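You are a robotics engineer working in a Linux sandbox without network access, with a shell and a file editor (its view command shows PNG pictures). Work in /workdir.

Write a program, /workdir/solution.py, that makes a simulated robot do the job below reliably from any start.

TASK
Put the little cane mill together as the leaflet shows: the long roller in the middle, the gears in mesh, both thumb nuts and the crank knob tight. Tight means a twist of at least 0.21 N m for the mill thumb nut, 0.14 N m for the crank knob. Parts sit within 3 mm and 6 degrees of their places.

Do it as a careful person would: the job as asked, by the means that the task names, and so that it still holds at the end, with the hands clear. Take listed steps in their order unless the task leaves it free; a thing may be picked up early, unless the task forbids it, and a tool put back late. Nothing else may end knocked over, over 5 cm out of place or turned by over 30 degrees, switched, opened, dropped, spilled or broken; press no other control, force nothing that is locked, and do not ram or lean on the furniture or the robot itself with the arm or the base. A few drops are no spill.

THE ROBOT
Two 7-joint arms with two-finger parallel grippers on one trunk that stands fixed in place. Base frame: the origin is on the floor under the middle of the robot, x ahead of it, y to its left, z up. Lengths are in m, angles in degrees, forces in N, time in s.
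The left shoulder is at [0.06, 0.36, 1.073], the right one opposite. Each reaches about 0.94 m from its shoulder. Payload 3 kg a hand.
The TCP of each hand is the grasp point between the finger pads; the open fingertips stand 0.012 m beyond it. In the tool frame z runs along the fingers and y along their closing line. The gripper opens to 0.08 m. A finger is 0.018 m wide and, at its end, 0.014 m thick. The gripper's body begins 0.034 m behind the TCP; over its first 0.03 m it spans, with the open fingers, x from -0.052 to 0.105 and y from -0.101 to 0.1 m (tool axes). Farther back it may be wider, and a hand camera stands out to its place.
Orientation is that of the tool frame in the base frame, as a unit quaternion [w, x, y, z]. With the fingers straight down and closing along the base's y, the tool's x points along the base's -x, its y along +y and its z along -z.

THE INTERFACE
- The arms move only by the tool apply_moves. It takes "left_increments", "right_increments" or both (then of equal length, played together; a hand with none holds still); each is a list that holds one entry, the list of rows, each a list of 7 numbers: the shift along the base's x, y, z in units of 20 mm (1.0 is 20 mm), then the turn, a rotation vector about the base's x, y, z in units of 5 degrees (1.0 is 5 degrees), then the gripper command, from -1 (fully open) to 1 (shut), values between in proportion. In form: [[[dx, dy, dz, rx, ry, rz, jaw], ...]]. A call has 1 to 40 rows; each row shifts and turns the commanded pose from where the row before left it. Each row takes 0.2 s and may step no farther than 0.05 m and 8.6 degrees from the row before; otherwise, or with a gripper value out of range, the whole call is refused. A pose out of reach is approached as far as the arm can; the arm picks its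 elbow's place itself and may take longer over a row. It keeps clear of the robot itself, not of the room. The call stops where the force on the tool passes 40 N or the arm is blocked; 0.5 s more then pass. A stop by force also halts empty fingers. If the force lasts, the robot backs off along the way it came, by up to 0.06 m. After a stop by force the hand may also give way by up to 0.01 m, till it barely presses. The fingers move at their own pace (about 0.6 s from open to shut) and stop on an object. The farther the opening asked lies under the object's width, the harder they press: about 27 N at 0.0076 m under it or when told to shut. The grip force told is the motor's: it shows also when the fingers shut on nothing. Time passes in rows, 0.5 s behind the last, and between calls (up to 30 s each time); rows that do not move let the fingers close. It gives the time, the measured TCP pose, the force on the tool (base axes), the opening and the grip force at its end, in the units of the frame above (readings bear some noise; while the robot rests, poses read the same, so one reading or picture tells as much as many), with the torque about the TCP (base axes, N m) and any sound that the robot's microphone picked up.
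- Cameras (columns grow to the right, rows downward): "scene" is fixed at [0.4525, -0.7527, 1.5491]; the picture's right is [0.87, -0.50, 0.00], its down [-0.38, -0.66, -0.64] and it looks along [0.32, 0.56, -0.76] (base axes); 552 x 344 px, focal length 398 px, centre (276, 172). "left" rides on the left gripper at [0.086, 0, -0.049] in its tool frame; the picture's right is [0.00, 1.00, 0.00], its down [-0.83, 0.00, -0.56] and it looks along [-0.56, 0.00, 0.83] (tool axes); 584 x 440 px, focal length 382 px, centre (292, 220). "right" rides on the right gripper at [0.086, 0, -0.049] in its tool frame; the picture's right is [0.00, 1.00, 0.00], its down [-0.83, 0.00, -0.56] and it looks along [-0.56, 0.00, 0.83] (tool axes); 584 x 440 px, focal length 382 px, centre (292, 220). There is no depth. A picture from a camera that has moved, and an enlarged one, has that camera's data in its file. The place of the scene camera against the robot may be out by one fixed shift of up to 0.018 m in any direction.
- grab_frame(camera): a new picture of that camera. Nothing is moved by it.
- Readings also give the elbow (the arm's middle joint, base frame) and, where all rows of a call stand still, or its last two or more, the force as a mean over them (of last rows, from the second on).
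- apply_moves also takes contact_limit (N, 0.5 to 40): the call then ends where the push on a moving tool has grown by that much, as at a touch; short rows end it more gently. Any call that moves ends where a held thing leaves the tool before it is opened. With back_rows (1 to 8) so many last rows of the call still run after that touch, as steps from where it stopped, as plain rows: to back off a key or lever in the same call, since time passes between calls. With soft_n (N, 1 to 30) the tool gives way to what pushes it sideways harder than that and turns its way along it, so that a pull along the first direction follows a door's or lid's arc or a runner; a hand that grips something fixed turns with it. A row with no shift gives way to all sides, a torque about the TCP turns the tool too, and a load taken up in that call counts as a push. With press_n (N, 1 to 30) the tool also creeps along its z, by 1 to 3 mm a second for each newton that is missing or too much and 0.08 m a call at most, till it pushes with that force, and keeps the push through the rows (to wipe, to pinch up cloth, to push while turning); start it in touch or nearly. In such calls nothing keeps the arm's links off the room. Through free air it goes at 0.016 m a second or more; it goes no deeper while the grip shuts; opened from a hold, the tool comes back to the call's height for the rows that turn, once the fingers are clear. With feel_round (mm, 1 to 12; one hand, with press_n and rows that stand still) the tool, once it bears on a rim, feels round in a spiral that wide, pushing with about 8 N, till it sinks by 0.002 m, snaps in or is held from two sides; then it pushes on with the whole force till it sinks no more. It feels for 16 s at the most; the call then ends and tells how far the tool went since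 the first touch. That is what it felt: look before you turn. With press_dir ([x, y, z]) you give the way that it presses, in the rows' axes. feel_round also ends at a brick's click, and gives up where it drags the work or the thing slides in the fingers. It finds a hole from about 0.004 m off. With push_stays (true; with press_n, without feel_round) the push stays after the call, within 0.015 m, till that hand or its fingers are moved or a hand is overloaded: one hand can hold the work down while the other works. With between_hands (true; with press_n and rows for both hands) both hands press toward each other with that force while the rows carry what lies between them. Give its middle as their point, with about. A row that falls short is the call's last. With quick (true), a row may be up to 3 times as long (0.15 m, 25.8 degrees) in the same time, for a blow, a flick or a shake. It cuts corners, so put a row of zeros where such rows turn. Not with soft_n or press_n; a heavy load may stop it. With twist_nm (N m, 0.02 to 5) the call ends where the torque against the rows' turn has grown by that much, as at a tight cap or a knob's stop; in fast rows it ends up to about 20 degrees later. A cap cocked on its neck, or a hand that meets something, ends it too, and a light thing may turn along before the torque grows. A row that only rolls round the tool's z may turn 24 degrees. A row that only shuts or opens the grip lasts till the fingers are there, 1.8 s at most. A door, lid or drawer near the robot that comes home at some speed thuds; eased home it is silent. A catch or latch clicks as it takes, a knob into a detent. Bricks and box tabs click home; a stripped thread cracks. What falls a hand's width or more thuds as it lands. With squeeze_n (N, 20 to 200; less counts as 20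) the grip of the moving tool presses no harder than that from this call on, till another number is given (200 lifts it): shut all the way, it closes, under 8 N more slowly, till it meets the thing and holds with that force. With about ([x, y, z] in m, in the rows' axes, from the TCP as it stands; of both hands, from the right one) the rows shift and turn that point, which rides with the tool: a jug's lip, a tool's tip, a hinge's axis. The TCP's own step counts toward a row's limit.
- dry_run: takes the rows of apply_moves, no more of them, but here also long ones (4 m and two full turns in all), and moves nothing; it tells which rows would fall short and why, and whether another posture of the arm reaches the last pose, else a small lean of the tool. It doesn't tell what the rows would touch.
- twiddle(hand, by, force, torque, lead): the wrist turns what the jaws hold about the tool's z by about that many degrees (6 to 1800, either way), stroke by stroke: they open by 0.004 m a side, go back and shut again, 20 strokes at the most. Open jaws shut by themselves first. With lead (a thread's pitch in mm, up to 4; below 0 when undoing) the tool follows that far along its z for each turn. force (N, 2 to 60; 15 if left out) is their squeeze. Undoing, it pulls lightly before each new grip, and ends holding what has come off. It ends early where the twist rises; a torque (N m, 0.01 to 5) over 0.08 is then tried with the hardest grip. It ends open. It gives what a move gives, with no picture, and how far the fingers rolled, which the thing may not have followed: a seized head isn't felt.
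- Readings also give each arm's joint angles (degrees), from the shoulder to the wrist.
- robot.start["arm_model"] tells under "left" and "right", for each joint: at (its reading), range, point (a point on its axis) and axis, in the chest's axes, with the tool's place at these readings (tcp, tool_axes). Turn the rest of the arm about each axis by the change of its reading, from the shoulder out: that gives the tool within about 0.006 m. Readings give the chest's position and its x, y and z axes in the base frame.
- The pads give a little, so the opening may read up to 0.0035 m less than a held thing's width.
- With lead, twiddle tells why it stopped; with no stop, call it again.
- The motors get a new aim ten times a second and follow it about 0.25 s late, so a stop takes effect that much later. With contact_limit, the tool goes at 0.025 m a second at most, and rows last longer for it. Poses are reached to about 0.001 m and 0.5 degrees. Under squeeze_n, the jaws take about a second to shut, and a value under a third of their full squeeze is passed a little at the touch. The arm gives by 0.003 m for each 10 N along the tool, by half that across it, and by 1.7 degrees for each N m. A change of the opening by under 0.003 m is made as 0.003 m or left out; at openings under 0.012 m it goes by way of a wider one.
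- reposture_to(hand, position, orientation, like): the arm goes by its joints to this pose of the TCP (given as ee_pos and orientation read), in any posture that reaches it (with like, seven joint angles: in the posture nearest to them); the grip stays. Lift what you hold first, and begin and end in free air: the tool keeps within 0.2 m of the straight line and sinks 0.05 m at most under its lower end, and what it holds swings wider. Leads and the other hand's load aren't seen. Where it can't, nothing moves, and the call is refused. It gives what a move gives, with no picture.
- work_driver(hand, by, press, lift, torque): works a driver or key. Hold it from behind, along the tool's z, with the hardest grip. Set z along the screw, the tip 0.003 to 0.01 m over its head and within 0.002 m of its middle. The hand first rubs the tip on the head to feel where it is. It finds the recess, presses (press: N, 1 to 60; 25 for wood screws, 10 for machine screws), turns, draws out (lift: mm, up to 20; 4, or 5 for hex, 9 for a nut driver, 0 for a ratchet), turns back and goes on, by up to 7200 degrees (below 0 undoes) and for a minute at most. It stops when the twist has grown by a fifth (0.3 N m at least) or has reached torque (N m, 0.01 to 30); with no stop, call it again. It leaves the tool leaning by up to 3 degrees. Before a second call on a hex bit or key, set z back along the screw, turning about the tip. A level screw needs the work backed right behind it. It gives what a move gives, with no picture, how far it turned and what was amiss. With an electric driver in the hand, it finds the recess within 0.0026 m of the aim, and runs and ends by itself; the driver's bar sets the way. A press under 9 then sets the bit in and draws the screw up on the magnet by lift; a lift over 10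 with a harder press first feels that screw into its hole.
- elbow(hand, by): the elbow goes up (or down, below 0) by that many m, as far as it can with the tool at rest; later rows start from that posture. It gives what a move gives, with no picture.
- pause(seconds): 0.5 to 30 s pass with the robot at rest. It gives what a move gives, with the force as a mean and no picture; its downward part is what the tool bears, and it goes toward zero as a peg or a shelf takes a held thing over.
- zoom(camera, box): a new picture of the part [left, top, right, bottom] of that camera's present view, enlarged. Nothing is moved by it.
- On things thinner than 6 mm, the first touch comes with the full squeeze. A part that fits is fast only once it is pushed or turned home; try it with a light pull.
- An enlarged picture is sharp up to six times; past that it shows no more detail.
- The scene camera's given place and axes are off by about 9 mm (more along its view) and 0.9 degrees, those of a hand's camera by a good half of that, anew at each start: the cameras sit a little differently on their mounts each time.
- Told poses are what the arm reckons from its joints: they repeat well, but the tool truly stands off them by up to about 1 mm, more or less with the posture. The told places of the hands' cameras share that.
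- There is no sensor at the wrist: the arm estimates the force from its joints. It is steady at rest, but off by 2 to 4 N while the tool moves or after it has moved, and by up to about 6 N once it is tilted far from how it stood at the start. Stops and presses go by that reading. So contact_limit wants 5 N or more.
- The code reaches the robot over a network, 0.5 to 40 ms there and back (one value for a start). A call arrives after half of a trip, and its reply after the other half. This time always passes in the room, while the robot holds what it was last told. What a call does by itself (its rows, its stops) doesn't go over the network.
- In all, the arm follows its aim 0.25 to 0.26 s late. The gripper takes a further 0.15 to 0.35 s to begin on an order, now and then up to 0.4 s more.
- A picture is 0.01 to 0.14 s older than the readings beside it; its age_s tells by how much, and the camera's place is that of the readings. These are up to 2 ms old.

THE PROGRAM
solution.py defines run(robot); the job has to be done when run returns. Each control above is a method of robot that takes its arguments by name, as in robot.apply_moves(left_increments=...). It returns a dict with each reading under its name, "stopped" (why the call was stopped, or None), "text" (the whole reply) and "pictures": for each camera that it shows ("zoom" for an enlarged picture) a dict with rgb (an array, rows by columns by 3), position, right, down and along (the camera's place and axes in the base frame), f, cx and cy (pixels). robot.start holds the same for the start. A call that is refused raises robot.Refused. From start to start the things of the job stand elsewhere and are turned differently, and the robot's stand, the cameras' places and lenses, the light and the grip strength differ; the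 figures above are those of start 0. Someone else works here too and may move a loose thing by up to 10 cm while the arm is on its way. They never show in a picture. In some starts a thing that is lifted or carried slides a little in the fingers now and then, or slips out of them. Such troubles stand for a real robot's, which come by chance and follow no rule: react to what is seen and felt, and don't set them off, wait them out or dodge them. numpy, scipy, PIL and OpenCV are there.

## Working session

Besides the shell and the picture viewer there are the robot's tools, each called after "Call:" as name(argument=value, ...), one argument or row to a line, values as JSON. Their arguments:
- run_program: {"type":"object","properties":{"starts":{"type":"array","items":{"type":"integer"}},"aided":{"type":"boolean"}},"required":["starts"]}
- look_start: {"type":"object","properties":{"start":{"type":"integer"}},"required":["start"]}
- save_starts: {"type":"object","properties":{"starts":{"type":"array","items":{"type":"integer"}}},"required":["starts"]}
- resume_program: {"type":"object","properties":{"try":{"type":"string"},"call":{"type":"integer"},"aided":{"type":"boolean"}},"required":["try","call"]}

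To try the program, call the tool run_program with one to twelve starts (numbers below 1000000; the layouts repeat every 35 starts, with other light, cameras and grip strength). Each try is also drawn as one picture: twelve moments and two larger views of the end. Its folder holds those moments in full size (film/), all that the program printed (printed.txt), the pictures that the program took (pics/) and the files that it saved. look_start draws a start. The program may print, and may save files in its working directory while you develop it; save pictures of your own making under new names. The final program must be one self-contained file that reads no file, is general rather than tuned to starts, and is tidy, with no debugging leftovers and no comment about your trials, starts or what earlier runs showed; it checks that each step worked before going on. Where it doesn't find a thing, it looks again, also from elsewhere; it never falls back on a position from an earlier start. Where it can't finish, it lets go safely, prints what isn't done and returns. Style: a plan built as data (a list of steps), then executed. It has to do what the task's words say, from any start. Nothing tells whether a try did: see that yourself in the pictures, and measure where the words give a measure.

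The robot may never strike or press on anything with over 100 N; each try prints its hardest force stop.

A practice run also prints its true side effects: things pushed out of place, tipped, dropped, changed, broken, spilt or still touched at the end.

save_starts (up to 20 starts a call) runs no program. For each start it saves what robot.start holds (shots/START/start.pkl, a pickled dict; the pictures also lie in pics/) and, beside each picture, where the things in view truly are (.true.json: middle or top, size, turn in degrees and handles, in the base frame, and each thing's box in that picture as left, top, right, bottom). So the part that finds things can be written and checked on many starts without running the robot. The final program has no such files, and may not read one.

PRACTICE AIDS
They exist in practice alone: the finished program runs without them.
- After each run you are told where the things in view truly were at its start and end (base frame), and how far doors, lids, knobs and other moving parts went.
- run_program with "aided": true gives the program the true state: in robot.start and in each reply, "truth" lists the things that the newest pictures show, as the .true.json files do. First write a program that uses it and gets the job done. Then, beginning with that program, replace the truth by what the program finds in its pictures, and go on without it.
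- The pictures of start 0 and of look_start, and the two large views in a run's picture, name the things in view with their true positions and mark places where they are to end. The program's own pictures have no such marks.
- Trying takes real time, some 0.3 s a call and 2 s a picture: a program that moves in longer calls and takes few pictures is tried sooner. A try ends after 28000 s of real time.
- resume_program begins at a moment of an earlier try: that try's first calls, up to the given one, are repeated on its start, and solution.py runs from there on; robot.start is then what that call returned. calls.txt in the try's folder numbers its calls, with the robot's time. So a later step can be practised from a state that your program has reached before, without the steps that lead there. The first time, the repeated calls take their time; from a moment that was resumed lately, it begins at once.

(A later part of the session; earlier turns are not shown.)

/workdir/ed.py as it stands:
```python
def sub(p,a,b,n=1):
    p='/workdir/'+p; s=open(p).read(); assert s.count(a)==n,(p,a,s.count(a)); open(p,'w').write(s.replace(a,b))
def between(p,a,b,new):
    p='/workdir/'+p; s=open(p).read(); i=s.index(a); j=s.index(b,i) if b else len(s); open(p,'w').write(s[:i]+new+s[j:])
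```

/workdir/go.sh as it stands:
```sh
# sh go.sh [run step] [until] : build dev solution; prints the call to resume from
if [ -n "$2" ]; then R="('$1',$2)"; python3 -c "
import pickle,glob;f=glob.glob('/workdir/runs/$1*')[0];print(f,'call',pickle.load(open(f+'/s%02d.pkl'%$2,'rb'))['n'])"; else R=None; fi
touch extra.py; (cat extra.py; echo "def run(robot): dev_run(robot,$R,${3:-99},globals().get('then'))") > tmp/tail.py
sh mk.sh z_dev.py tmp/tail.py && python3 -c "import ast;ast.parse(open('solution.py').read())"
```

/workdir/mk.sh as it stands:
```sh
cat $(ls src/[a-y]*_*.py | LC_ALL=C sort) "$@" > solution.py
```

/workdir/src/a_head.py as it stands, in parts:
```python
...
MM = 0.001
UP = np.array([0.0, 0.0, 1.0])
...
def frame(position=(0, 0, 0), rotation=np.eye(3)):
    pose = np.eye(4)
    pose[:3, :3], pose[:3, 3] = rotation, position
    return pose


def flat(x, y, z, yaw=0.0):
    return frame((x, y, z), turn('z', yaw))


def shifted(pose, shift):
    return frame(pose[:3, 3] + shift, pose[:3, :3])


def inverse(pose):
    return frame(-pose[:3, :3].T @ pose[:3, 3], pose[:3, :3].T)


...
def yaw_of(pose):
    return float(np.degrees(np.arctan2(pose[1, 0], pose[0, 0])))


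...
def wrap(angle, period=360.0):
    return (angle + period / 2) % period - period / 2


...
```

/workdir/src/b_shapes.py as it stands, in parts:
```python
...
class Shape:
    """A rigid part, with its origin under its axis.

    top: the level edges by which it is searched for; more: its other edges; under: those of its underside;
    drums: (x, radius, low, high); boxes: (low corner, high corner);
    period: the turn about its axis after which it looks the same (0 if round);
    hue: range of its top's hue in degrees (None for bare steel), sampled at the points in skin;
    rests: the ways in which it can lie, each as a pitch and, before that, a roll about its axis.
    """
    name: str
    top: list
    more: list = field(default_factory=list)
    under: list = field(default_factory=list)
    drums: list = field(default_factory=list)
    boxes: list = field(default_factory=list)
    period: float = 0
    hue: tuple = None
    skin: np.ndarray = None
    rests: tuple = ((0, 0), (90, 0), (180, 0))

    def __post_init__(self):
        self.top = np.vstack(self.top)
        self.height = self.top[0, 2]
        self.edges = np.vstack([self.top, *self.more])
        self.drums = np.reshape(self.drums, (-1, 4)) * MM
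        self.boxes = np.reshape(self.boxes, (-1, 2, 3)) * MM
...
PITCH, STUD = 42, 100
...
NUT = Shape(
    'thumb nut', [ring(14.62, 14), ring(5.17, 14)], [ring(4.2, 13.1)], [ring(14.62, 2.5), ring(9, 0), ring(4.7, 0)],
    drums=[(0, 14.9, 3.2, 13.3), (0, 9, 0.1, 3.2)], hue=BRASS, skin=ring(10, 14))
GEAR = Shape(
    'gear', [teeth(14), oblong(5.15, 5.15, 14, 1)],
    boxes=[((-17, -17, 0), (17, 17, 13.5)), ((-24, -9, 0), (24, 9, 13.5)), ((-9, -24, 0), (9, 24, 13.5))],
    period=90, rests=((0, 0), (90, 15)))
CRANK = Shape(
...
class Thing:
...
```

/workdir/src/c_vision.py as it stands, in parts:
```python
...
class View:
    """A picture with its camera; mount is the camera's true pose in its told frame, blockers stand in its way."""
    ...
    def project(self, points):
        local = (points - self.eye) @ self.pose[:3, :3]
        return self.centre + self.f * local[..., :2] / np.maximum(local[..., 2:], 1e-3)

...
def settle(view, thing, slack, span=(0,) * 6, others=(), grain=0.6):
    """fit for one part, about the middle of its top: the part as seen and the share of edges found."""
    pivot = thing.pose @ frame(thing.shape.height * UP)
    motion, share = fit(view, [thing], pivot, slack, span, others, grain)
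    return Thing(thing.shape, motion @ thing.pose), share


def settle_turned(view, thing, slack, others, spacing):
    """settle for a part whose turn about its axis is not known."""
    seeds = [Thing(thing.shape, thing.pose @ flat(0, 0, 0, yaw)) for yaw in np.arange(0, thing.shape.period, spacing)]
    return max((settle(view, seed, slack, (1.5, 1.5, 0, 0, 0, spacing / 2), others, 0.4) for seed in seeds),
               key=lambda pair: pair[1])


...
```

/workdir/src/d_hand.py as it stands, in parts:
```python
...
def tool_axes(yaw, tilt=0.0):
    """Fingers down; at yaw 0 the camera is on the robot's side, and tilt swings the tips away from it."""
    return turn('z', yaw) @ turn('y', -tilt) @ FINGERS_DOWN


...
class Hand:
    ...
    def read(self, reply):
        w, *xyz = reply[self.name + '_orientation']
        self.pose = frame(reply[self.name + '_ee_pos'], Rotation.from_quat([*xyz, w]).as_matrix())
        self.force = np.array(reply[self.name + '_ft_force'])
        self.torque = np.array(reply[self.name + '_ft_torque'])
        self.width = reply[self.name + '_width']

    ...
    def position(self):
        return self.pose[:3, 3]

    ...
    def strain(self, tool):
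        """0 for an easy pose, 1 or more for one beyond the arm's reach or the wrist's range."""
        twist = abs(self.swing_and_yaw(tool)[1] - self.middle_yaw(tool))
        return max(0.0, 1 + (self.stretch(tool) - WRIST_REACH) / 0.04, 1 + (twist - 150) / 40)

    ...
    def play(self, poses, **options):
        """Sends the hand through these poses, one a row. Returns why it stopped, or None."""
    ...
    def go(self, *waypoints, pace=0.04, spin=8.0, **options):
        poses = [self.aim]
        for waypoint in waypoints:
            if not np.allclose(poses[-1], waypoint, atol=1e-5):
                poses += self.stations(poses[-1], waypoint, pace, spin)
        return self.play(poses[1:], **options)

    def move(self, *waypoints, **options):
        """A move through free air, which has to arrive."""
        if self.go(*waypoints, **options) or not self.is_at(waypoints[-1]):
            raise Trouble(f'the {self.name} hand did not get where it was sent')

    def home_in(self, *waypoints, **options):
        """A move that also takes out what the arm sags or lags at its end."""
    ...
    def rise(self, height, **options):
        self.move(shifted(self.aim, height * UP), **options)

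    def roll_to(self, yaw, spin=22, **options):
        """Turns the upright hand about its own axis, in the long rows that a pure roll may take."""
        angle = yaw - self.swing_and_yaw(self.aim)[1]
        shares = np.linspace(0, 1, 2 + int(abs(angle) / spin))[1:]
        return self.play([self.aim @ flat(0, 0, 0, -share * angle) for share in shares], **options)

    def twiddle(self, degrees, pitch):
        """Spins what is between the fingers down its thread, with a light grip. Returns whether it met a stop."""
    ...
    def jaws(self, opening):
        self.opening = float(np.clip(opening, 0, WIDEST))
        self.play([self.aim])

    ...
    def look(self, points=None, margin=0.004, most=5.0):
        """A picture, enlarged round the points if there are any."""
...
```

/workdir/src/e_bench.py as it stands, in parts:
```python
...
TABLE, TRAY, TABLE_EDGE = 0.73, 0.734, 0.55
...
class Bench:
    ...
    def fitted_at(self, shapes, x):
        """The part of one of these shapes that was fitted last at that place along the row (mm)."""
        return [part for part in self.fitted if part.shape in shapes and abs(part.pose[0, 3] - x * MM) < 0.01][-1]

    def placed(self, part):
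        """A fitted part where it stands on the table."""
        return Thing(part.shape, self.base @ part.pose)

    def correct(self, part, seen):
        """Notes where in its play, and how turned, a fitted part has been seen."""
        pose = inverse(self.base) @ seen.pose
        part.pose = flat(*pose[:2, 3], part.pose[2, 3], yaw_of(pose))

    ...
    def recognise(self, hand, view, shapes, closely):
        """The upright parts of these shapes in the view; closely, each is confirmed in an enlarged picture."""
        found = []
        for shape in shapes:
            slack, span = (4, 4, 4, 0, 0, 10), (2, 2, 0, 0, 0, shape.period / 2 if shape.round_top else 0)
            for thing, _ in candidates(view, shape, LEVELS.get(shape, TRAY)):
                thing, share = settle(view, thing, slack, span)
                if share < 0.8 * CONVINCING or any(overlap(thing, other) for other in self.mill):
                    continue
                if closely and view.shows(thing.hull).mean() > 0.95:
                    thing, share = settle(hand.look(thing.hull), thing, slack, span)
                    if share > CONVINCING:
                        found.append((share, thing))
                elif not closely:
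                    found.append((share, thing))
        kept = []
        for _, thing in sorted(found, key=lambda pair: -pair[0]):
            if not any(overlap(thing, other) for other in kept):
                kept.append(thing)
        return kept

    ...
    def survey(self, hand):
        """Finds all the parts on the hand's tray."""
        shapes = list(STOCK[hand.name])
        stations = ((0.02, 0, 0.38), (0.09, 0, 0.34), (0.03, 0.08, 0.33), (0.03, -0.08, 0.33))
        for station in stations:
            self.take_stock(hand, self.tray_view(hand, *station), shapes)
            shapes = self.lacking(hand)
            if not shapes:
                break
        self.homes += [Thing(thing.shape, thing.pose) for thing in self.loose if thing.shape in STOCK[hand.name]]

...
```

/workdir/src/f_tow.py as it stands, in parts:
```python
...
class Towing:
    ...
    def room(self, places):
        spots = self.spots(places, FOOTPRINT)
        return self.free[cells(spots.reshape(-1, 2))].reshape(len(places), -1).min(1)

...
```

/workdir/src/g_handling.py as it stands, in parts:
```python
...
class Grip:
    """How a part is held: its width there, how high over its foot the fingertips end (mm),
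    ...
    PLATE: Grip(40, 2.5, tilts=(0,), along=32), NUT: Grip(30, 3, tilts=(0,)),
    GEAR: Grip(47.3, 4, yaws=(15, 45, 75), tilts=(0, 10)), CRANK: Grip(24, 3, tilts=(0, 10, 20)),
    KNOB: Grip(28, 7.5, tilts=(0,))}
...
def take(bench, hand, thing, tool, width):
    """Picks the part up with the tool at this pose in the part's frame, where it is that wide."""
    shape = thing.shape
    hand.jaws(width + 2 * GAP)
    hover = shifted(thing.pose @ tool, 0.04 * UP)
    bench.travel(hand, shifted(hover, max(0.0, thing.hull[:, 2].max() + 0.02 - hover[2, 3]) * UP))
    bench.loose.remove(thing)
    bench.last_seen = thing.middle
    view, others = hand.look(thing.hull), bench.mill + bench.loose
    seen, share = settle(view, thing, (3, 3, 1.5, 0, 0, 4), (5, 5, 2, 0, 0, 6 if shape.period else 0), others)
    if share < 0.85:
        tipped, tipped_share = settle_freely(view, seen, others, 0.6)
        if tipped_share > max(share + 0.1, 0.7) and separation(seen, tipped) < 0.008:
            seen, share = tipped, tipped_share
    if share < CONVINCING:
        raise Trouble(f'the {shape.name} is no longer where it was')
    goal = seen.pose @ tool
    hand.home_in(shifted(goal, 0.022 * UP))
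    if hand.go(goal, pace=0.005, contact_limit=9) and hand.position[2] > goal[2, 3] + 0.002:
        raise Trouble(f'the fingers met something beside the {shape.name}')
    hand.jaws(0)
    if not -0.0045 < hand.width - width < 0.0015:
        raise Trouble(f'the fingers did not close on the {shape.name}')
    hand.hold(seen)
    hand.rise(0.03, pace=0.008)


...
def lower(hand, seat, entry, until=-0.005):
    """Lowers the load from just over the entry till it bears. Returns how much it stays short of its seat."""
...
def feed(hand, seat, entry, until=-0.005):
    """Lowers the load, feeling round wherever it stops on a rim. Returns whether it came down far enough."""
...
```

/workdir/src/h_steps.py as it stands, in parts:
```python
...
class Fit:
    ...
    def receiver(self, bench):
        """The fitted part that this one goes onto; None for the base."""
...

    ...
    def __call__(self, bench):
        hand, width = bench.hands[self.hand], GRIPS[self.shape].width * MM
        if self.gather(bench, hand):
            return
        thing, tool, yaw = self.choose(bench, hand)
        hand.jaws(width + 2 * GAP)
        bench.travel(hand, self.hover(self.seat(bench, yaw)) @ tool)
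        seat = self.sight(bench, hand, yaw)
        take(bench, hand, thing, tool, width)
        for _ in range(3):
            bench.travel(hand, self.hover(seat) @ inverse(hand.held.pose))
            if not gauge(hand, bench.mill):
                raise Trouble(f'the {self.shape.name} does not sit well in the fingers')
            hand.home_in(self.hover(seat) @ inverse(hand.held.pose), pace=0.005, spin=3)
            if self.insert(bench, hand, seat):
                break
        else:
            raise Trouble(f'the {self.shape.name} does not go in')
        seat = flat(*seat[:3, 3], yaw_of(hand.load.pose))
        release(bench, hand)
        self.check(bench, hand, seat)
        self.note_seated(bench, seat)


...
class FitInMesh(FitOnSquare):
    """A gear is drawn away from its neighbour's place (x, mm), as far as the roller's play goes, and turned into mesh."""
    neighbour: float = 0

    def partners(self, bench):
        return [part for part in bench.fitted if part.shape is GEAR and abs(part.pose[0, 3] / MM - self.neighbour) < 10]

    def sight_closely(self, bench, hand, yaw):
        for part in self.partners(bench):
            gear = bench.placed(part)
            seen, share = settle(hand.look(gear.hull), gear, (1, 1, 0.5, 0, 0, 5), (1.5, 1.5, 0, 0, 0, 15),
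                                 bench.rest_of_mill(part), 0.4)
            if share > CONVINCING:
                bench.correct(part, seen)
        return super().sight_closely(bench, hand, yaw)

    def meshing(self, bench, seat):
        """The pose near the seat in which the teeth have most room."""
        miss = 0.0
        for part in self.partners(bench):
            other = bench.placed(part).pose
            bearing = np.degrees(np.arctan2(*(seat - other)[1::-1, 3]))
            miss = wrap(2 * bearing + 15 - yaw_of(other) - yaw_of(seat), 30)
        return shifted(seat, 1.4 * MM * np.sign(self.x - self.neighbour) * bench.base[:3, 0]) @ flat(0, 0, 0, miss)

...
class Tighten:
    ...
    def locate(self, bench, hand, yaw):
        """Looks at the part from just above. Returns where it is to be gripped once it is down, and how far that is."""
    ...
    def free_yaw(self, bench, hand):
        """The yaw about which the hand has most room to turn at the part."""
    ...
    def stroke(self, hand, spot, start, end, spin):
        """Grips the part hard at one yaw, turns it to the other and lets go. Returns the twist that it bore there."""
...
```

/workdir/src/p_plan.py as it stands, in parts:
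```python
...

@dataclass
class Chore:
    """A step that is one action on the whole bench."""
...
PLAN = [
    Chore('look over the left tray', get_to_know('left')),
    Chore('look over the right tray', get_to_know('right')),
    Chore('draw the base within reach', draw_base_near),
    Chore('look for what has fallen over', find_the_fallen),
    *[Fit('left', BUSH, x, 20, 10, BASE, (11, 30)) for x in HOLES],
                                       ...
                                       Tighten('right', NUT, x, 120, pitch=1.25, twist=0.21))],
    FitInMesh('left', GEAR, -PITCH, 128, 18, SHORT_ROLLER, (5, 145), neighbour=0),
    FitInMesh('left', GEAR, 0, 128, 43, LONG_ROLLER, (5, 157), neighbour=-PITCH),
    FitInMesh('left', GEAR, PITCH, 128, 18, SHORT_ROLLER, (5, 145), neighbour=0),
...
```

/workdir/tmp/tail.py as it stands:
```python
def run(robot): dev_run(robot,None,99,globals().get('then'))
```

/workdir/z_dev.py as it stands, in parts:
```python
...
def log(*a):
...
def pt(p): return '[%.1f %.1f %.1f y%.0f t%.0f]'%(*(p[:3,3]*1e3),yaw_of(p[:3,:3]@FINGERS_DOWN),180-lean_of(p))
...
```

```bash
cd /workdir; cat > extra.py <<'EOF'
def nut_yaw(b,hand,spot,name='mill thumb nut'):
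    hand.look(np.array([spot-[0,0,.005]]*2),margin=.02)
    tr=b.robot.truth; tr=tr['things'] if isinstance(tr,dict) else tr
    t=[t for t in tr if t['name']==name and np.linalg.norm(np.array(t['centre'][:2])-spot[:2])<.02]
    return t[0]['yaw'] if t else None
def then(b):
    hand=b.hands['right']; hand.read(b.robot._r.start); hand.aim=hand.pose; hand.opening=hand.width
    step=PLAN[17]; hand.rise(.02)
    b.fitted_at([NUT],step.x).pose[2,3]=.121
    yaw=step.free_yaw(b,hand); spot,_=step.locate(b,hand,yaw)
    log('yaw0',nut_yaw(b,hand,spot))
    for count in range(12):
        end=yaw+8-5*count%30
        step.stroke(hand,spot,end+14,end,2); log('yaw',nut_yaw(b,hand,spot))
    for count in range(4):
        end=yaw+8-8*count%30
        step.stroke(hand,spot,end+25,end,2); log('yaw',nut_yaw(b,hand,spot))
    for spin in (2,2,22,22):
        step.stroke(hand,spot,yaw+22,yaw-22,spin); log('yaw',nut_yaw(b,hand,spot))
    hand.roll_to(yaw)
    r=b.robot.twiddle(hand='right',by=90.,force=60,torque=.3); hand.read(r); hand.aim=hand.pose; hand.opening=hand.width
    log('yaw',nut_yaw(b,hand,spot))
    hand.jaws(step.opening); hand.roll_to(yaw); hand.rise(.025)
    for press in (15,25,30):
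        hand.jaws(.012)
        top=frame((*spot[:2],TABLE+.134+.012),tool_axes(yaw+15))
        hand.home_in(shifted(top,.006*UP),pace=.005)
        hand.go(shifted(top,-.004*UP),pace=.002,contact_limit=6)
        hand.play([hand.aim]*5,press_n=press); hand.aim=hand.pose; log('pressed',pt(hand.pose),hand.force)
        hand.play([hand.aim]*3+[hand.aim@flat(0,0,0,a) for a in np.arange(2,31,2)],press_n=press); log('turned',pt(hand.pose),hand.force,hand.torque); t=hand.torque[2]
        hand.aim=hand.pose; hand.rise(.02); log('T',t-hand.torque[2]); hand.jaws(step.opening)
        log('yaw',nut_yaw(b,hand,spot))
EOF
sh go.sh 042_start18 17 17
```

```text
/workdir/runs/042_start18 call 499
```

Call:
resume_program(
  try="042_start18",
  call=527,
  aided=true,
)

```text
start 18: the program ran to its end; ended at 1052 s after 170 calls; force stops 0; side effects: none; picture: runs/043_start18/film.png
truly, at the start (base frame, m): cane mill base middle [0.837, -0.03, 0.799], turned 98.0 degrees; mill bush middle [0.78, 0.335, 0.743], turned -90.0 degrees; mill bush middle [0.72, 0.335, 0.743], turned -90.0 degrees; short mill roller middle [0.86, 0.335, 0.797], turned -90.0 degrees; mill gear middle [0.65, 0.335, 0.741], turned -90.0 degrees; mill bush middle [0.77, 0.286, 0.743], turned -18.0 degrees; mill bush middle [0.707, 0.284, 0.743], turned 173.0 degrees; long mill roller middle [0.86, 0.165, 0.81], turned -90.0 degrees; mill gear middle [0.65, 0.25, 0.741], turned -90.0 degrees; mill bush middle [0.796, 0.16, 0.743], turned -10.0 degrees; mill bush middle [0.72, 0.165, 0.743], turned -90.0 degrees; short mill roller middle [0.86, 0.25, 0.797], turned -90.0 degrees; mill gear middle [0.65, 0.165, 0.741], turned -90.0 degrees; mill spacer middle [0.861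, -0.361, 0.78], turned -85.0 degrees; mill spacer middle [0.866, -0.421, 0.78], turned -85.0 degrees; mill top plate middle [0.731, -0.326, 0.747], turned -85.0 degrees
truly, at the end (base frame, m): cane mill base middle [0.688, -0.004, 0.799], turned 160.0 degrees; mill bush middle [0.645, 0.002, 0.849], turned -143.0 degrees; mill bush middle [0.724, -0.026, 0.849], turned -124.0 degrees; short mill roller middle [0.724, -0.026, 0.813], turned -127.0 degrees; mill gear middle [0.65, 0.335, 0.741], turned -90.0 degrees; mill bush middle [0.685, -0.012, 0.849], turned -38.0 degrees; long mill roller middle [0.685, -0.011, 0.826], turned 160.0 degrees; mill gear middle [0.65, 0.25, 0.741], turned -90.0 degrees; short mill roller middle [0.645, 0.002, 0.813], turned -125.0 degrees; mill gear middle [0.65, 0.165, 0.741], turned -90.0 degrees; mill spacer middle [0.778, -0.046, 0.794], turned -68.0 degrees; mill spacer middle [0.59, 0.022, 0.794], turned -36.0 degrees; mill top plate middle [0.685, -0.012, 0.845], turned -20.0 degrees; mill crank middle [0.793, -0.258, 0.766], turned -85.0 degrees; mill thumb nut middle [0.639, -0.248, 0.741], turned -85.0 degrees; mill thumb nut middle [0.779, -0.046, 0.857], turned -91.0 degrees
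```

```bash
cd /workdir; cat runs/043_start18/log.txt | awk '/stroke/{printf "%s T%s ",$4,$11;next} / yaw/{printf "-> %s\n",$4;next} {print}' | cut -c1-200
```

```text
 499    0.0 END real 415
 505  871.4    fit locate thumb nut 0.92 d [-0.2 -0.4 -1. ] [-0. -0.  0.] [778.2 -45.0 850.6 y25.4 l0.0]
-> None
181..167 T0.26 -> None
176..162 T0.29 -> None
171..157 T0.15 -> None
166..152 T0.11 -> None
161..147 T0.15 -> None
156..142 T0.07 -> None
181..167 T0.30 -> None
176..162 T0.25 -> None
171..157 T0.14 -> None
166..152 T0.15 -> None
161..147 T0.09 -> None
156..142 T0.00 -> None
192..167 T0.10 -> None
184..159 T0.21 -> None
176..151 T0.12 -> None
168..143 T0.01 -> None
181..137 T0.14 -> None
181..137 T0.08 -> None
181..137 T-0.18 -> None
181..137 T-0.04 -> None
twiddle T'torque': -> None
 654 1034.0 pressed [778.1 -44.1 875.8 y174 t0] [-3.5 -1.6 14.7]
 655 1038.1 turned [782.5 -48.8 876.1 y144 t0] [ 4.9 -5.8 16.3] [-0.17  0.3   0.16]
 656 1038.9 T 0.2
-> None
 664 1047.3 pressed [778.2 -44.8 876.1 y174 t0] [-8.1 -4.6 24.9]
 665 1051.4 turned [782.6 -49.3 876.3 y144 t1] [ 3.1 -6.6 23. ] [-0.39  0.46  0.19]
 666 1052.1 Traceback (most recent call last):
  File "solution.py", line 2103, in dev_run
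    if then: then(b)
             ~~~~^^^
  File "solution.py", line 2138, in then
    hand.aim=hand.pose; hand.rise(.02); log('T',t-hand.torque[2]); hand.jaws(step.opening)
                        ~~~~~~~~~^^^^^
  File "solution.py", line 815, in rise
    self.move(shifted(self.aim, height * UP), **options)
    ~~~~~~~~~^^^^^^^^^^^^^^^^^^^^^^^^^^^^^^^^^^^^^^^^^^^
  File "solution.py", line 803, in move
    raise Trouble(f'the {self.name} hand did not get where it was sent')
<run_path>.Trouble: the right hand did not get where it was sent
```

```bash
cd /workdir; python3 - <<'EOF'
s=open('extra.py').read()
s=s.replace("    return t[0]['yaw'] if t else None","    if not t: log([(t['name'],t['centre']) for t in tr])\n    return t[0]['yaw'] if t else None")
s=s[:s.index("    for count in range(12)")]
open('extra.py','w').write(s)
EOF
sh go.sh 042_start18 17 17
```

```text
/workdir/runs/042_start18 call 499
```

Call:
resume_program(
  try="042_start18",
  call=527,
  aided=true,
)

```text
start 18: the program ran to its end; ended at 872 s after 7 calls; force stops 0; side effects: none; picture: runs/044_start18/film.png
truly, at the start (base frame, m): cane mill base middle [0.837, -0.03, 0.799], turned 98.0 degrees; mill bush middle [0.78, 0.335, 0.743], turned -90.0 degrees; mill bush middle [0.72, 0.335, 0.743], turned -90.0 degrees; short mill roller middle [0.86, 0.335, 0.797], turned -90.0 degrees; mill gear middle [0.65, 0.335, 0.741], turned -90.0 degrees; mill bush middle [0.77, 0.286, 0.743], turned -18.0 degrees; mill bush middle [0.707, 0.284, 0.743], turned 173.0 degrees; long mill roller middle [0.86, 0.165, 0.81], turned -90.0 degrees; mill gear middle [0.65, 0.25, 0.741], turned -90.0 degrees; mill bush middle [0.796, 0.16, 0.743], turned -10.0 degrees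; mill bush middle [0.72, 0.165, 0.743], turned -90.0 degrees; short mill roller middle [0.86, 0.25, 0.797], turned -90.0 degrees; mill gear middle [0.65, 0.165, 0.741], turned -90.0 degrees; mill spacer middle [0.861, -0.361, 0.78], turned -85.0 degrees; mill spacer middle [0.866, -0.421, 0.78], turned -85.0 degrees; mill top plate middle [0.731, -0.326, 0.747], turned -85.0 degrees
truly, at the end (base frame, m): cane mill base middle [0.687, -0.004, 0.799], turned 161.0 degrees; mill bush middle [0.645, 0.002, 0.849], turned -142.0 degrees; mill bush middle [0.724, -0.025, 0.849], turned -123.0 degrees; short mill roller middle [0.724, -0.025, 0.813], turned -126.0 degrees; mill gear middle [0.65, 0.335, 0.741], turned -90.0 degrees; mill bush middle [0.685, -0.011, 0.849], turned -37.0 degrees; long mill roller middle [0.685, -0.011, 0.826], turned 161.0 degrees; mill gear middle [0.65, 0.25, 0.741], turned -90.0 degrees; short mill roller middle [0.644, 0.003, 0.813], turned -125.0 degrees; mill gear middle [0.65, 0.165, 0.741], turned -90.0 degrees; mill spacer middle [0.778, -0.045, 0.794], turned -67.0 degrees; mill spacer middle [0.59, 0.022, 0.794], turned -36.0 degrees; mill top plate middle [0.685, -0.011, 0.845], turned -20.0 degrees; mill crank middle [0.793, -0.258, 0.766], turned -85.0 degrees; mill thumb nut middle [0.639, -0.248, 0.741], turned -85.0 degrees; mill thumb nut middle [0.779, -0.045, 0.857], turned -66.0 degrees
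```

```bash
cd /workdir; cut -c1-900 runs/044_start18/log.txt; ls runs/044_start18/pics | tail -4
```

```text
 499    0.0 END real 54
 505  871.6    fit locate thumb nut 0.93 d [ 1.1  0.  -1. ] [ 0. -0.  0.] [779.2 -44.0 850.7 y25.4 l0.0]
 506  871.6 yaw0 -66.0
584_zoom.json
584_zoom.png
585_zoom.json
585_zoom.png
```

```bash
cd /workdir; cat > extra.py <<'EOF'
def nut_yaw(b,hand,spot,name='mill thumb nut'):
    sc=View(b.robot.start['pictures']['scene']); u=sc.project(spot)
    for k in range(2):
        if k: hand.look(np.array([spot-[0,0,.005]]*2),margin=.02)
        else: b.robot.zoom(camera='scene',box=[int(u[0]-24),int(u[1]-15),int(u[0]+24),int(u[1]+15)])
        tr=b.robot.truth; tr=tr['things'] if isinstance(tr,dict) else tr
        t=[t for t in tr if t['name']==name and np.linalg.norm(np.array(t['centre'][:2])-spot[:2])<.02]
        p=[t['yaw'] for t in tr if t['name']=='mill top plate']
        if t: return t[0]['yaw'],p
    if hand.position[2]<spot[2]+.01:
        a=hand.aim; hand.rise(.05); r=nut_yaw(b,hand,spot,name); hand.move(a,pace=.01); return r
def then(b):
    hand=b.hands['right']; hand.read(b.robot._r.start); hand.aim=hand.pose; hand.opening=hand.width
    step=PLAN[17]; hand.rise(.02)
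    b.fitted_at([NUT],step.x).pose[2,3]=.121
    yaw=step.free_yaw(b,hand); spot,_=step.locate(b,hand,yaw)
    def Y(txt): log('YAW',txt,nut_yaw(b,hand,spot))
    Y('start')
    for count in range(12):
        end=yaw+8-5*count%30
        step.stroke(hand,spot,end+14,end,2)
        if count%3==2: Y('std')
    step.stroke(hand,spot,yaw+22,yaw-22,2); Y('long')
    step.stroke(hand,spot+.005*UP,yaw+22,yaw-22,2); Y('high')
    step.stroke(hand,spot-.003*UP,yaw+22,yaw-22,2); Y('deep')
    step.stroke(hand,spot,yaw+22,yaw-22,22); Y('fast')
    for k in range(2):
        hand.roll_to(yaw+25); hand.home_in(frame(spot,tool_axes(yaw+25)),pace=.008); hand.jaws(0)
        hand.roll_to(yaw-25,60,quick=True); hand.jaws(step.opening); Y('quick')
    hand.roll_to(yaw); hand.rise(.025)
    for depth in (.005,.008,.010):
        hand.jaws(.018)
        top=frame((*spot[:2],TABLE+.134+.012),tool_axes(yaw+20))
        hand.home_in(shifted(top,.006*UP),pace=.005); f0=hand.force
        hand.go(shifted(top,-depth*UP),pace=.002); log('pressed',pt(hand.pose),hand.force-f0)
        hand.roll_to(yaw-20,2); log('turned',pt(hand.pose),hand.force-f0,hand.torque)
        hand.go(shifted(hand.aim,.03*UP)); hand.jaws(step.opening); Y('top')
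    for off in (.006,.009,.011,.012):
        a=frame(spot,tool_axes(yaw+20))@frame((off,0,0))
        hand.roll_to(yaw+20); hand.home_in(a,pace=.008); hand.jaws(0); f0=hand.force
        hand.play([frame(spot,tool_axes(yaw+20-d))@frame((off,0,0)) for d in range(2,41,2)]); log('off',hand.width,hand.force-f0)
        hand.jaws(step.opening); Y('off %s'%off)
EOF
sh go.sh 042_start18 17 17
```

```text
/workdir/runs/042_start18 call 499
```

Call:
resume_program(
  try="042_start18",
  call=527,
  aided=true,
)

```text
start 18: the program ran to its end; ended at 998 s after 121 calls; force stops 0; side effects: mill nut is still touched; picture: runs/045_start18/film.png
truly, at the start (base frame, m): cane mill base middle [0.837, -0.03, 0.799], turned 98.0 degrees; mill bush middle [0.78, 0.335, 0.743], turned -90.0 degrees; mill bush middle [0.72, 0.335, 0.743], turned -90.0 degrees; short mill roller middle [0.86, 0.335, 0.797], turned -90.0 degrees; mill gear middle [0.65, 0.335, 0.741], turned -90.0 degrees; mill bush middle [0.77, 0.286, 0.743], turned -18.0 degrees; mill bush middle [0.707, 0.284, 0.743], turned 173.0 degrees; long mill roller middle [0.86, 0.165, 0.81], turned -90.0 degrees; mill gear middle [0.65, 0.25, 0.741], turned -90.0 degrees; mill bush middle [0.796, 0.16, 0.743], turned -10.0 degrees; mill bush middle [0.72, 0.165, 0.743], turned -90.0 degrees; short mill roller middle [0.86, 0.25, 0.797], turned -90.0 degrees; mill gear middle [0.65, 0.165, 0.741], turned -90.0 degrees; mill spacer middle [0.861, -0.361, 0.78], turned -85.0 degrees; mill spacer middle [0.866, -0.421, 0.78], turned -85.0 degrees; mill top plate middle [0.731, -0.326, 0.747], turned -85.0 degrees
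truly, at the end (base frame, m): cane mill base middle [0.687, -0.004, 0.799], turned 161.0 degrees; mill bush middle [0.645, 0.002, 0.849], turned -142.0 degrees; mill bush middle [0.724, -0.025, 0.849], turned -123.0 degrees; short mill roller middle [0.724, -0.025, 0.813], turned -126.0 degrees; mill gear middle [0.65, 0.335, 0.741], turned -90.0 degrees; mill bush middle [0.685, -0.011, 0.849], turned -37.0 degrees; long mill roller middle [0.685, -0.011, 0.826], turned 161.0 degrees; mill gear middle [0.65, 0.25, 0.741], turned -90.0 degrees; mill bush middle [0.724, -0.025, 0.759], turned -12.0 degrees; short mill roller middle [0.644, 0.003, 0.813], turned -125.0 degrees; mill gear middle [0.65, 0.165, 0.741], turned -90.0 degrees; mill spacer middle [0.779, -0.045, 0.794], turned -67.0 degrees; mill spacer middle [0.59, 0.022, 0.794], turned -36.0 degrees; mill top plate middle [0.685, -0.011, 0.845], turned -20.0 degrees; mill crank middle [0.793, -0.258, 0.766], turned -85.0 degrees; mill thumb nut middle [0.639, -0.248, 0.741], turned -85.0 degrees
```

```bash
cd /workdir; cat runs/045_start18/log.txt | awk '/stroke/{printf "T%s ",$11;next} {$1="";$2="";print}' | cut -c1-200
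```

```text
  END real 57
  fit locate thumb nut 0.93 d [ 1.1 0. -1. ] [ 0. -0. 0.] [779.2 -44.0 850.7 y25.4 l0.0]
  YAW start (-66.0, [-20.0])
T0.14 T0.30 T0.11   YAW std (-83.0, [-20.0])
T0.00 T0.07 T0.21   YAW std (-83.0, [-20.0])
T0.32 T0.17 T0.12   YAW std (-87.0, [-20.0])
T0.19 T0.08 T-0.01   YAW std (-87.0, [-20.0])
T0.05   YAW long (-88.0, [-20.0])
T0.10   YAW high (-88.0, [-20.0])
T0.03   YAW deep (-89.0, [-20.0])
T0.01   YAW fast (-89.0, [-20.0])
  grip w 29.6 F 20 [779.3 -44.3 864.7 y-176 t0]
  ^^^^^^^^^^^^^^
  line 821, in roll_to
  @ flat(0, 0, 0, -share * angle) for share in shares], **options)
 
  line 773, in play
  self.robot.apply_moves(**self.rows(way), **options)
  line 2003, in g
  _N[2]=r.get('t',_N[2]) or _N[2]
  line 67, in call
 
 
  line 53, in _answer
 
  1 steps farther than a row can; nothing moved
 
```

```bash
cd /workdir; python3 - <<'EOF'
s=open('extra.py').read()
i=s.index("    step.stroke(hand,spot+.005*UP"); j=s.index("    hand.roll_to(yaw); hand.rise(.025)")
s=s[:i]+s[j:]
s=s.replace("range(12)","range(3)")
open('extra.py','w').write(s)
EOF
sh go.sh 042_start18 17 17
```

```text
/workdir/runs/042_start18 call 499
```

Call:
resume_program(
  try="042_start18",
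  call=527,
  aided=true,
)

```text
start 18: the program ran to its end; ended at 980 s after 89 calls; force stops 0; side effects: none; picture: runs/046_start18/film.png
truly, at the start (base frame, m): cane mill base middle [0.837, -0.03, 0.799], turned 98.0 degrees; mill bush middle [0.78, 0.335, 0.743], turned -90.0 degrees; mill bush middle [0.72, 0.335, 0.743], turned -90.0 degrees; short mill roller middle [0.86, 0.335, 0.797], turned -90.0 degrees; mill gear middle [0.65, 0.335, 0.741], turned -90.0 degrees; mill bush middle [0.77, 0.286, 0.743], turned -18.0 degrees; mill bush middle [0.707, 0.284, 0.743], turned 173.0 degrees; long mill roller middle [0.86, 0.165, 0.81], turned -90.0 degrees; mill gear middle [0.65, 0.25, 0.741], turned -90.0 degrees; mill bush middle [0.796, 0.16, 0.743], turned -10.0 degrees; mill bush middle [0.72, 0.165, 0.743], turned -90.0 degrees; short mill roller middle [0.86, 0.25, 0.797], turned -90.0 degrees; mill gear middle [0.65, 0.165, 0.741], turned -90.0 degrees; mill spacer middle [0.861, -0.361, 0.78], turned -85.0 degrees; mill spacer middle [0.866, -0.421, 0.78], turned -85.0 degrees; mill top plate middle [0.731, -0.326, 0.747], turned -85.0 degrees
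truly, at the end (base frame, m): cane mill base middle [0.686, -0.005, 0.799], turned 160.0 degrees; mill bush middle [0.644, 0.002, 0.849], turned -143.0 degrees; mill bush middle [0.722, -0.027, 0.849], turned -124.0 degrees; short mill roller middle [0.722, -0.027, 0.813], turned -127.0 degrees; mill gear middle [0.65, 0.335, 0.741], turned -90.0 degrees; mill bush middle [0.684, -0.012, 0.849], turned -38.0 degrees; long mill roller middle [0.684, -0.012, 0.826], turned 160.0 degrees; mill gear middle [0.65, 0.25, 0.741], turned -90.0 degrees; mill bush middle [0.722, -0.027, 0.759], turned -12.0 degrees; short mill roller middle [0.643, 0.002, 0.813], turned -126.0 degrees; mill gear middle [0.65, 0.165, 0.741], turned -90.0 degrees; mill spacer middle [0.777, -0.047, 0.794], turned -68.0 degrees; mill spacer middle [0.589, 0.022, 0.794], turned -36.0 degrees; mill top plate middle [0.684, -0.012, 0.845], turned -20.0 degrees; mill crank middle [0.793, -0.258, 0.766], turned -85.0 degrees; mill thumb nut middle [0.639, -0.248, 0.741], turned -85.0 degrees
```

```bash
cd /workdir; cat runs/046_start18/log.txt | awk '/stroke/{printf "T%s ",$11;next} {$1="";$2="";print}' | cut -c1-200 | head -40
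```

```text
  END real 56
  fit locate thumb nut 0.94 d [-0.3 0.5 -1.7] [-0. -0. -0.] [777.7 -44.2 850.0 y25.4 l0.0]
  YAW start (-66.0, [-20.0])
T0.17 T0.23 T0.21   YAW std (-86.0, [-20.0])
T0.28   YAW long (-87.0, [-20.0])
  pressed [778.0 -43.9 876.1 y179 t0] [-0.1 -0.8 7.6]
  turned [778.6 -45.1 876.0 y139 t0] [ 1.8 -0.3 7. ] [-0.16 0.01 0.07]
  YAW top (-87.0, [-20.0])
  pressed [777.6 -44.1 876.0 y179 t0] [-5.2 -3.3 14.7]
  turned [780.1 -45.6 876.2 y139 t1] [ 2.7 -4. 12.8] [-0.09 0.24 0.11]
  YAW top (-87.0, [-20.0])
  pressed [778.1 -44.2 876.1 y179 t0] [-4.9 -2.5 15.7]
  turned [781.4 -48.6 876.2 y139 t1] [ 5. -8.9 14.2] [0.13 0.27 0.09]
  YAW top (-87.0, [-20.0])
  grip w 29.4 F 20 [783.7 -44.5 864.5 y179 t0]
  off 0.0287 [14.3 1. 0.1]
  YAW off 0.006 (-88.0, [-20.0])
  grip w 29.2 F 20 [786.5 -44.8 865.4 y179 t0]
  off 0.0284 [12.1 0.1 -1.6]
  YAW off 0.009 (-88.0, [-20.0])
  grip w 29.1 F 20 [787.6 -44.9 864.4 y179 t0]
  off 0.0279 [12.1 2.6 0.6]
  YAW off 0.011 (-89.0, [-20.0])
  grip w 27.9 F 20 [790.0 -44.8 865.1 y179 t1]
  ! apply_moves {} stopped in row 20 (right hand): the held thing left the tool; the commanded
  off 0.0 [0.9 1.8 1.1]
  YAW off 0.012 (-90.0, [-20.0])
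```

```bash
cd /workdir
python3 - <<'EOF'
from ed import *
# 1. gear lookalikes
sub('src/b_shapes.py',"""    period: the turn about its axis after which it looks the same (0 if round);
""","""    period: the turn about its axis after which it looks the same (0 if round); lookalikes: turns at which it nearly does;
""")
sub('src/b_shapes.py',"""    period: float = 0
""","""    period: float = 0
    lookalikes: tuple = (0,)
""")
sub('src/b_shapes.py',"period=90, rests=((0, 0), (90, 15)))","period=90, lookalikes=(0, 30, -30), rests=((0, 0), (90, 15)))")
sub('src/c_vision.py','''def settle_turned(view''','''def settle_alike(view, thing, slack, span=(0,) * 6, others=()):
    """settle for a part that may have been taken for one of its lookalikes."""
    return max((settle(view, Thing(thing.shape, thing.pose @ flat(0, 0, 0, yaw)), slack, span, others)
                for yaw in thing.shape.lookalikes), key=lambda pair: pair[1])


def settle_turned(view''')
sub('src/e_bench.py',"thing, share = settle(hand.look(thing.hull), thing, slack, span)","thing, share = settle_alike(hand.look(thing.hull), thing, slack, span)")
sub('src/g_handling.py',"seen, share = settle(view, thing, (3, 3, 1.5","seen, share = settle_alike(view, thing, (3, 3, 1.5")
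# 3. survey stations
sub('src/e_bench.py',"stations = ((0.02, 0, 0.38), (0.09, 0, 0.34), (0.03, 0.08, 0.33), (0.03, -0.08, 0.33))",
 "stations = ((0.02, 0, 0.38), (0.16, 0, 0.36), (0.16, -0.09, 0.34), (0.16, 0.09, 0.34), (0, 0.07, 0.33), (0, -0.07, 0.33))")
# 6. wrist
sub('src/d_hand.py',"1 + (twist - 150) / 40","1 + (twist - 158) / 48")
sub('src/g_handling.py',"CRANK: Grip(24, 3, tilts=(0, 10, 20))","CRANK: Grip(24, 3, yaws=(0, -10, 10), tilts=(0, 10, 20))")
# 2. gears
between('src/h_steps.py','    def meshing(self, bench, seat):','@dataclass\nclass Tighten:','''    def miss(self, bench, seat):
        """By how much a gear in this seat has to be turned to give the teeth most room."""
        other = bench.placed(self.partners(bench)[0]).pose
        bearing = np.degrees(np.arctan2(*(seat - other)[1::-1, 3]))
        return wrap(2 * bearing + 15 - yaw_of(other) - yaw_of(seat), 30)

    def mesh(self, bench, hand, seat):
        """Lowers the gear that is started on its square, turned and drawn aside in several ways till it goes down."""
        if not feed(hand, seat, self.entry * MM, GEAR.height - 0.001):
            return False
        miss, entry = self.miss(bench, seat), GEAR.height + 0.001
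        for away, extra in ((0.7, 0), (1.4, 0), (0, 0), (0.7, 3), (0.7, -3), (1.4, 5), (1.4, -5)):
            aside = shifted(seat, away * MM * bench.base[:3, 0])
            beyond, wanted = (aside @ flat(0, 0, entry, yaw) @ inverse(hand.held.pose)
                              for yaw in (miss + extra + np.clip(miss, -5, 5), miss + extra))
            hand.go(frame((*hand.aim[:2, 3], wanted[2, 3]), hand.aim[:3, :3]), beyond, wanted, pace=0.004, spin=3)
            if abs(lower(hand, seat, entry)) < 0.0035:
                return True
        return False

    def insert(self, bench, hand, seat):
        if not (self.mesh(bench, hand, seat) if self.partners(bench) else super().insert(bench, hand, seat)):
            return False
        if self.x < PITCH:
            hand.go(shifted(hand.pose, np.array([0, 0, 0.3 * MM]) - 1.5 * MM * bench.base[:3, 0]), pace=0.001)
        bench.correct(self.receiver(bench), hand.load)
        return True


''')
sub('src/h_steps.py','''    """A gear is drawn away from its neighbour's place (x, mm), as far as the roller's play goes, and turned into mesh."""
    neighbour: float = 0

    def partners(self, bench):
        return [part for part in bench.fitted if part.shape is GEAR and abs(part.pose[0, 3] / MM - self.neighbour) < 10]
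''','''    """The gears go on in the order of x. Each is turned into mesh with the last one, and then drawn back
    as far as the roller's play goes, to leave room for the next."""

    def partners(self, bench):
        return [part for part in bench.fitted if part.shape is GEAR][-1:]
''')
sub('src/p_plan.py',", neighbour=0)",")",2); sub('src/p_plan.py',", neighbour=-PITCH)",")")
EOF
grep -n "FitInMesh" src/p_plan.py
```

```text
37:    FitInMesh('left', GEAR, -PITCH, 128, 18, SHORT_ROLLER, (5, 145)),
38:    FitInMesh('left', GEAR, 0, 128, 43, LONG_ROLLER, (5, 157)),
39:    FitInMesh('left', GEAR, PITCH, 128, 18, SHORT_ROLLER, (5, 145)),
```

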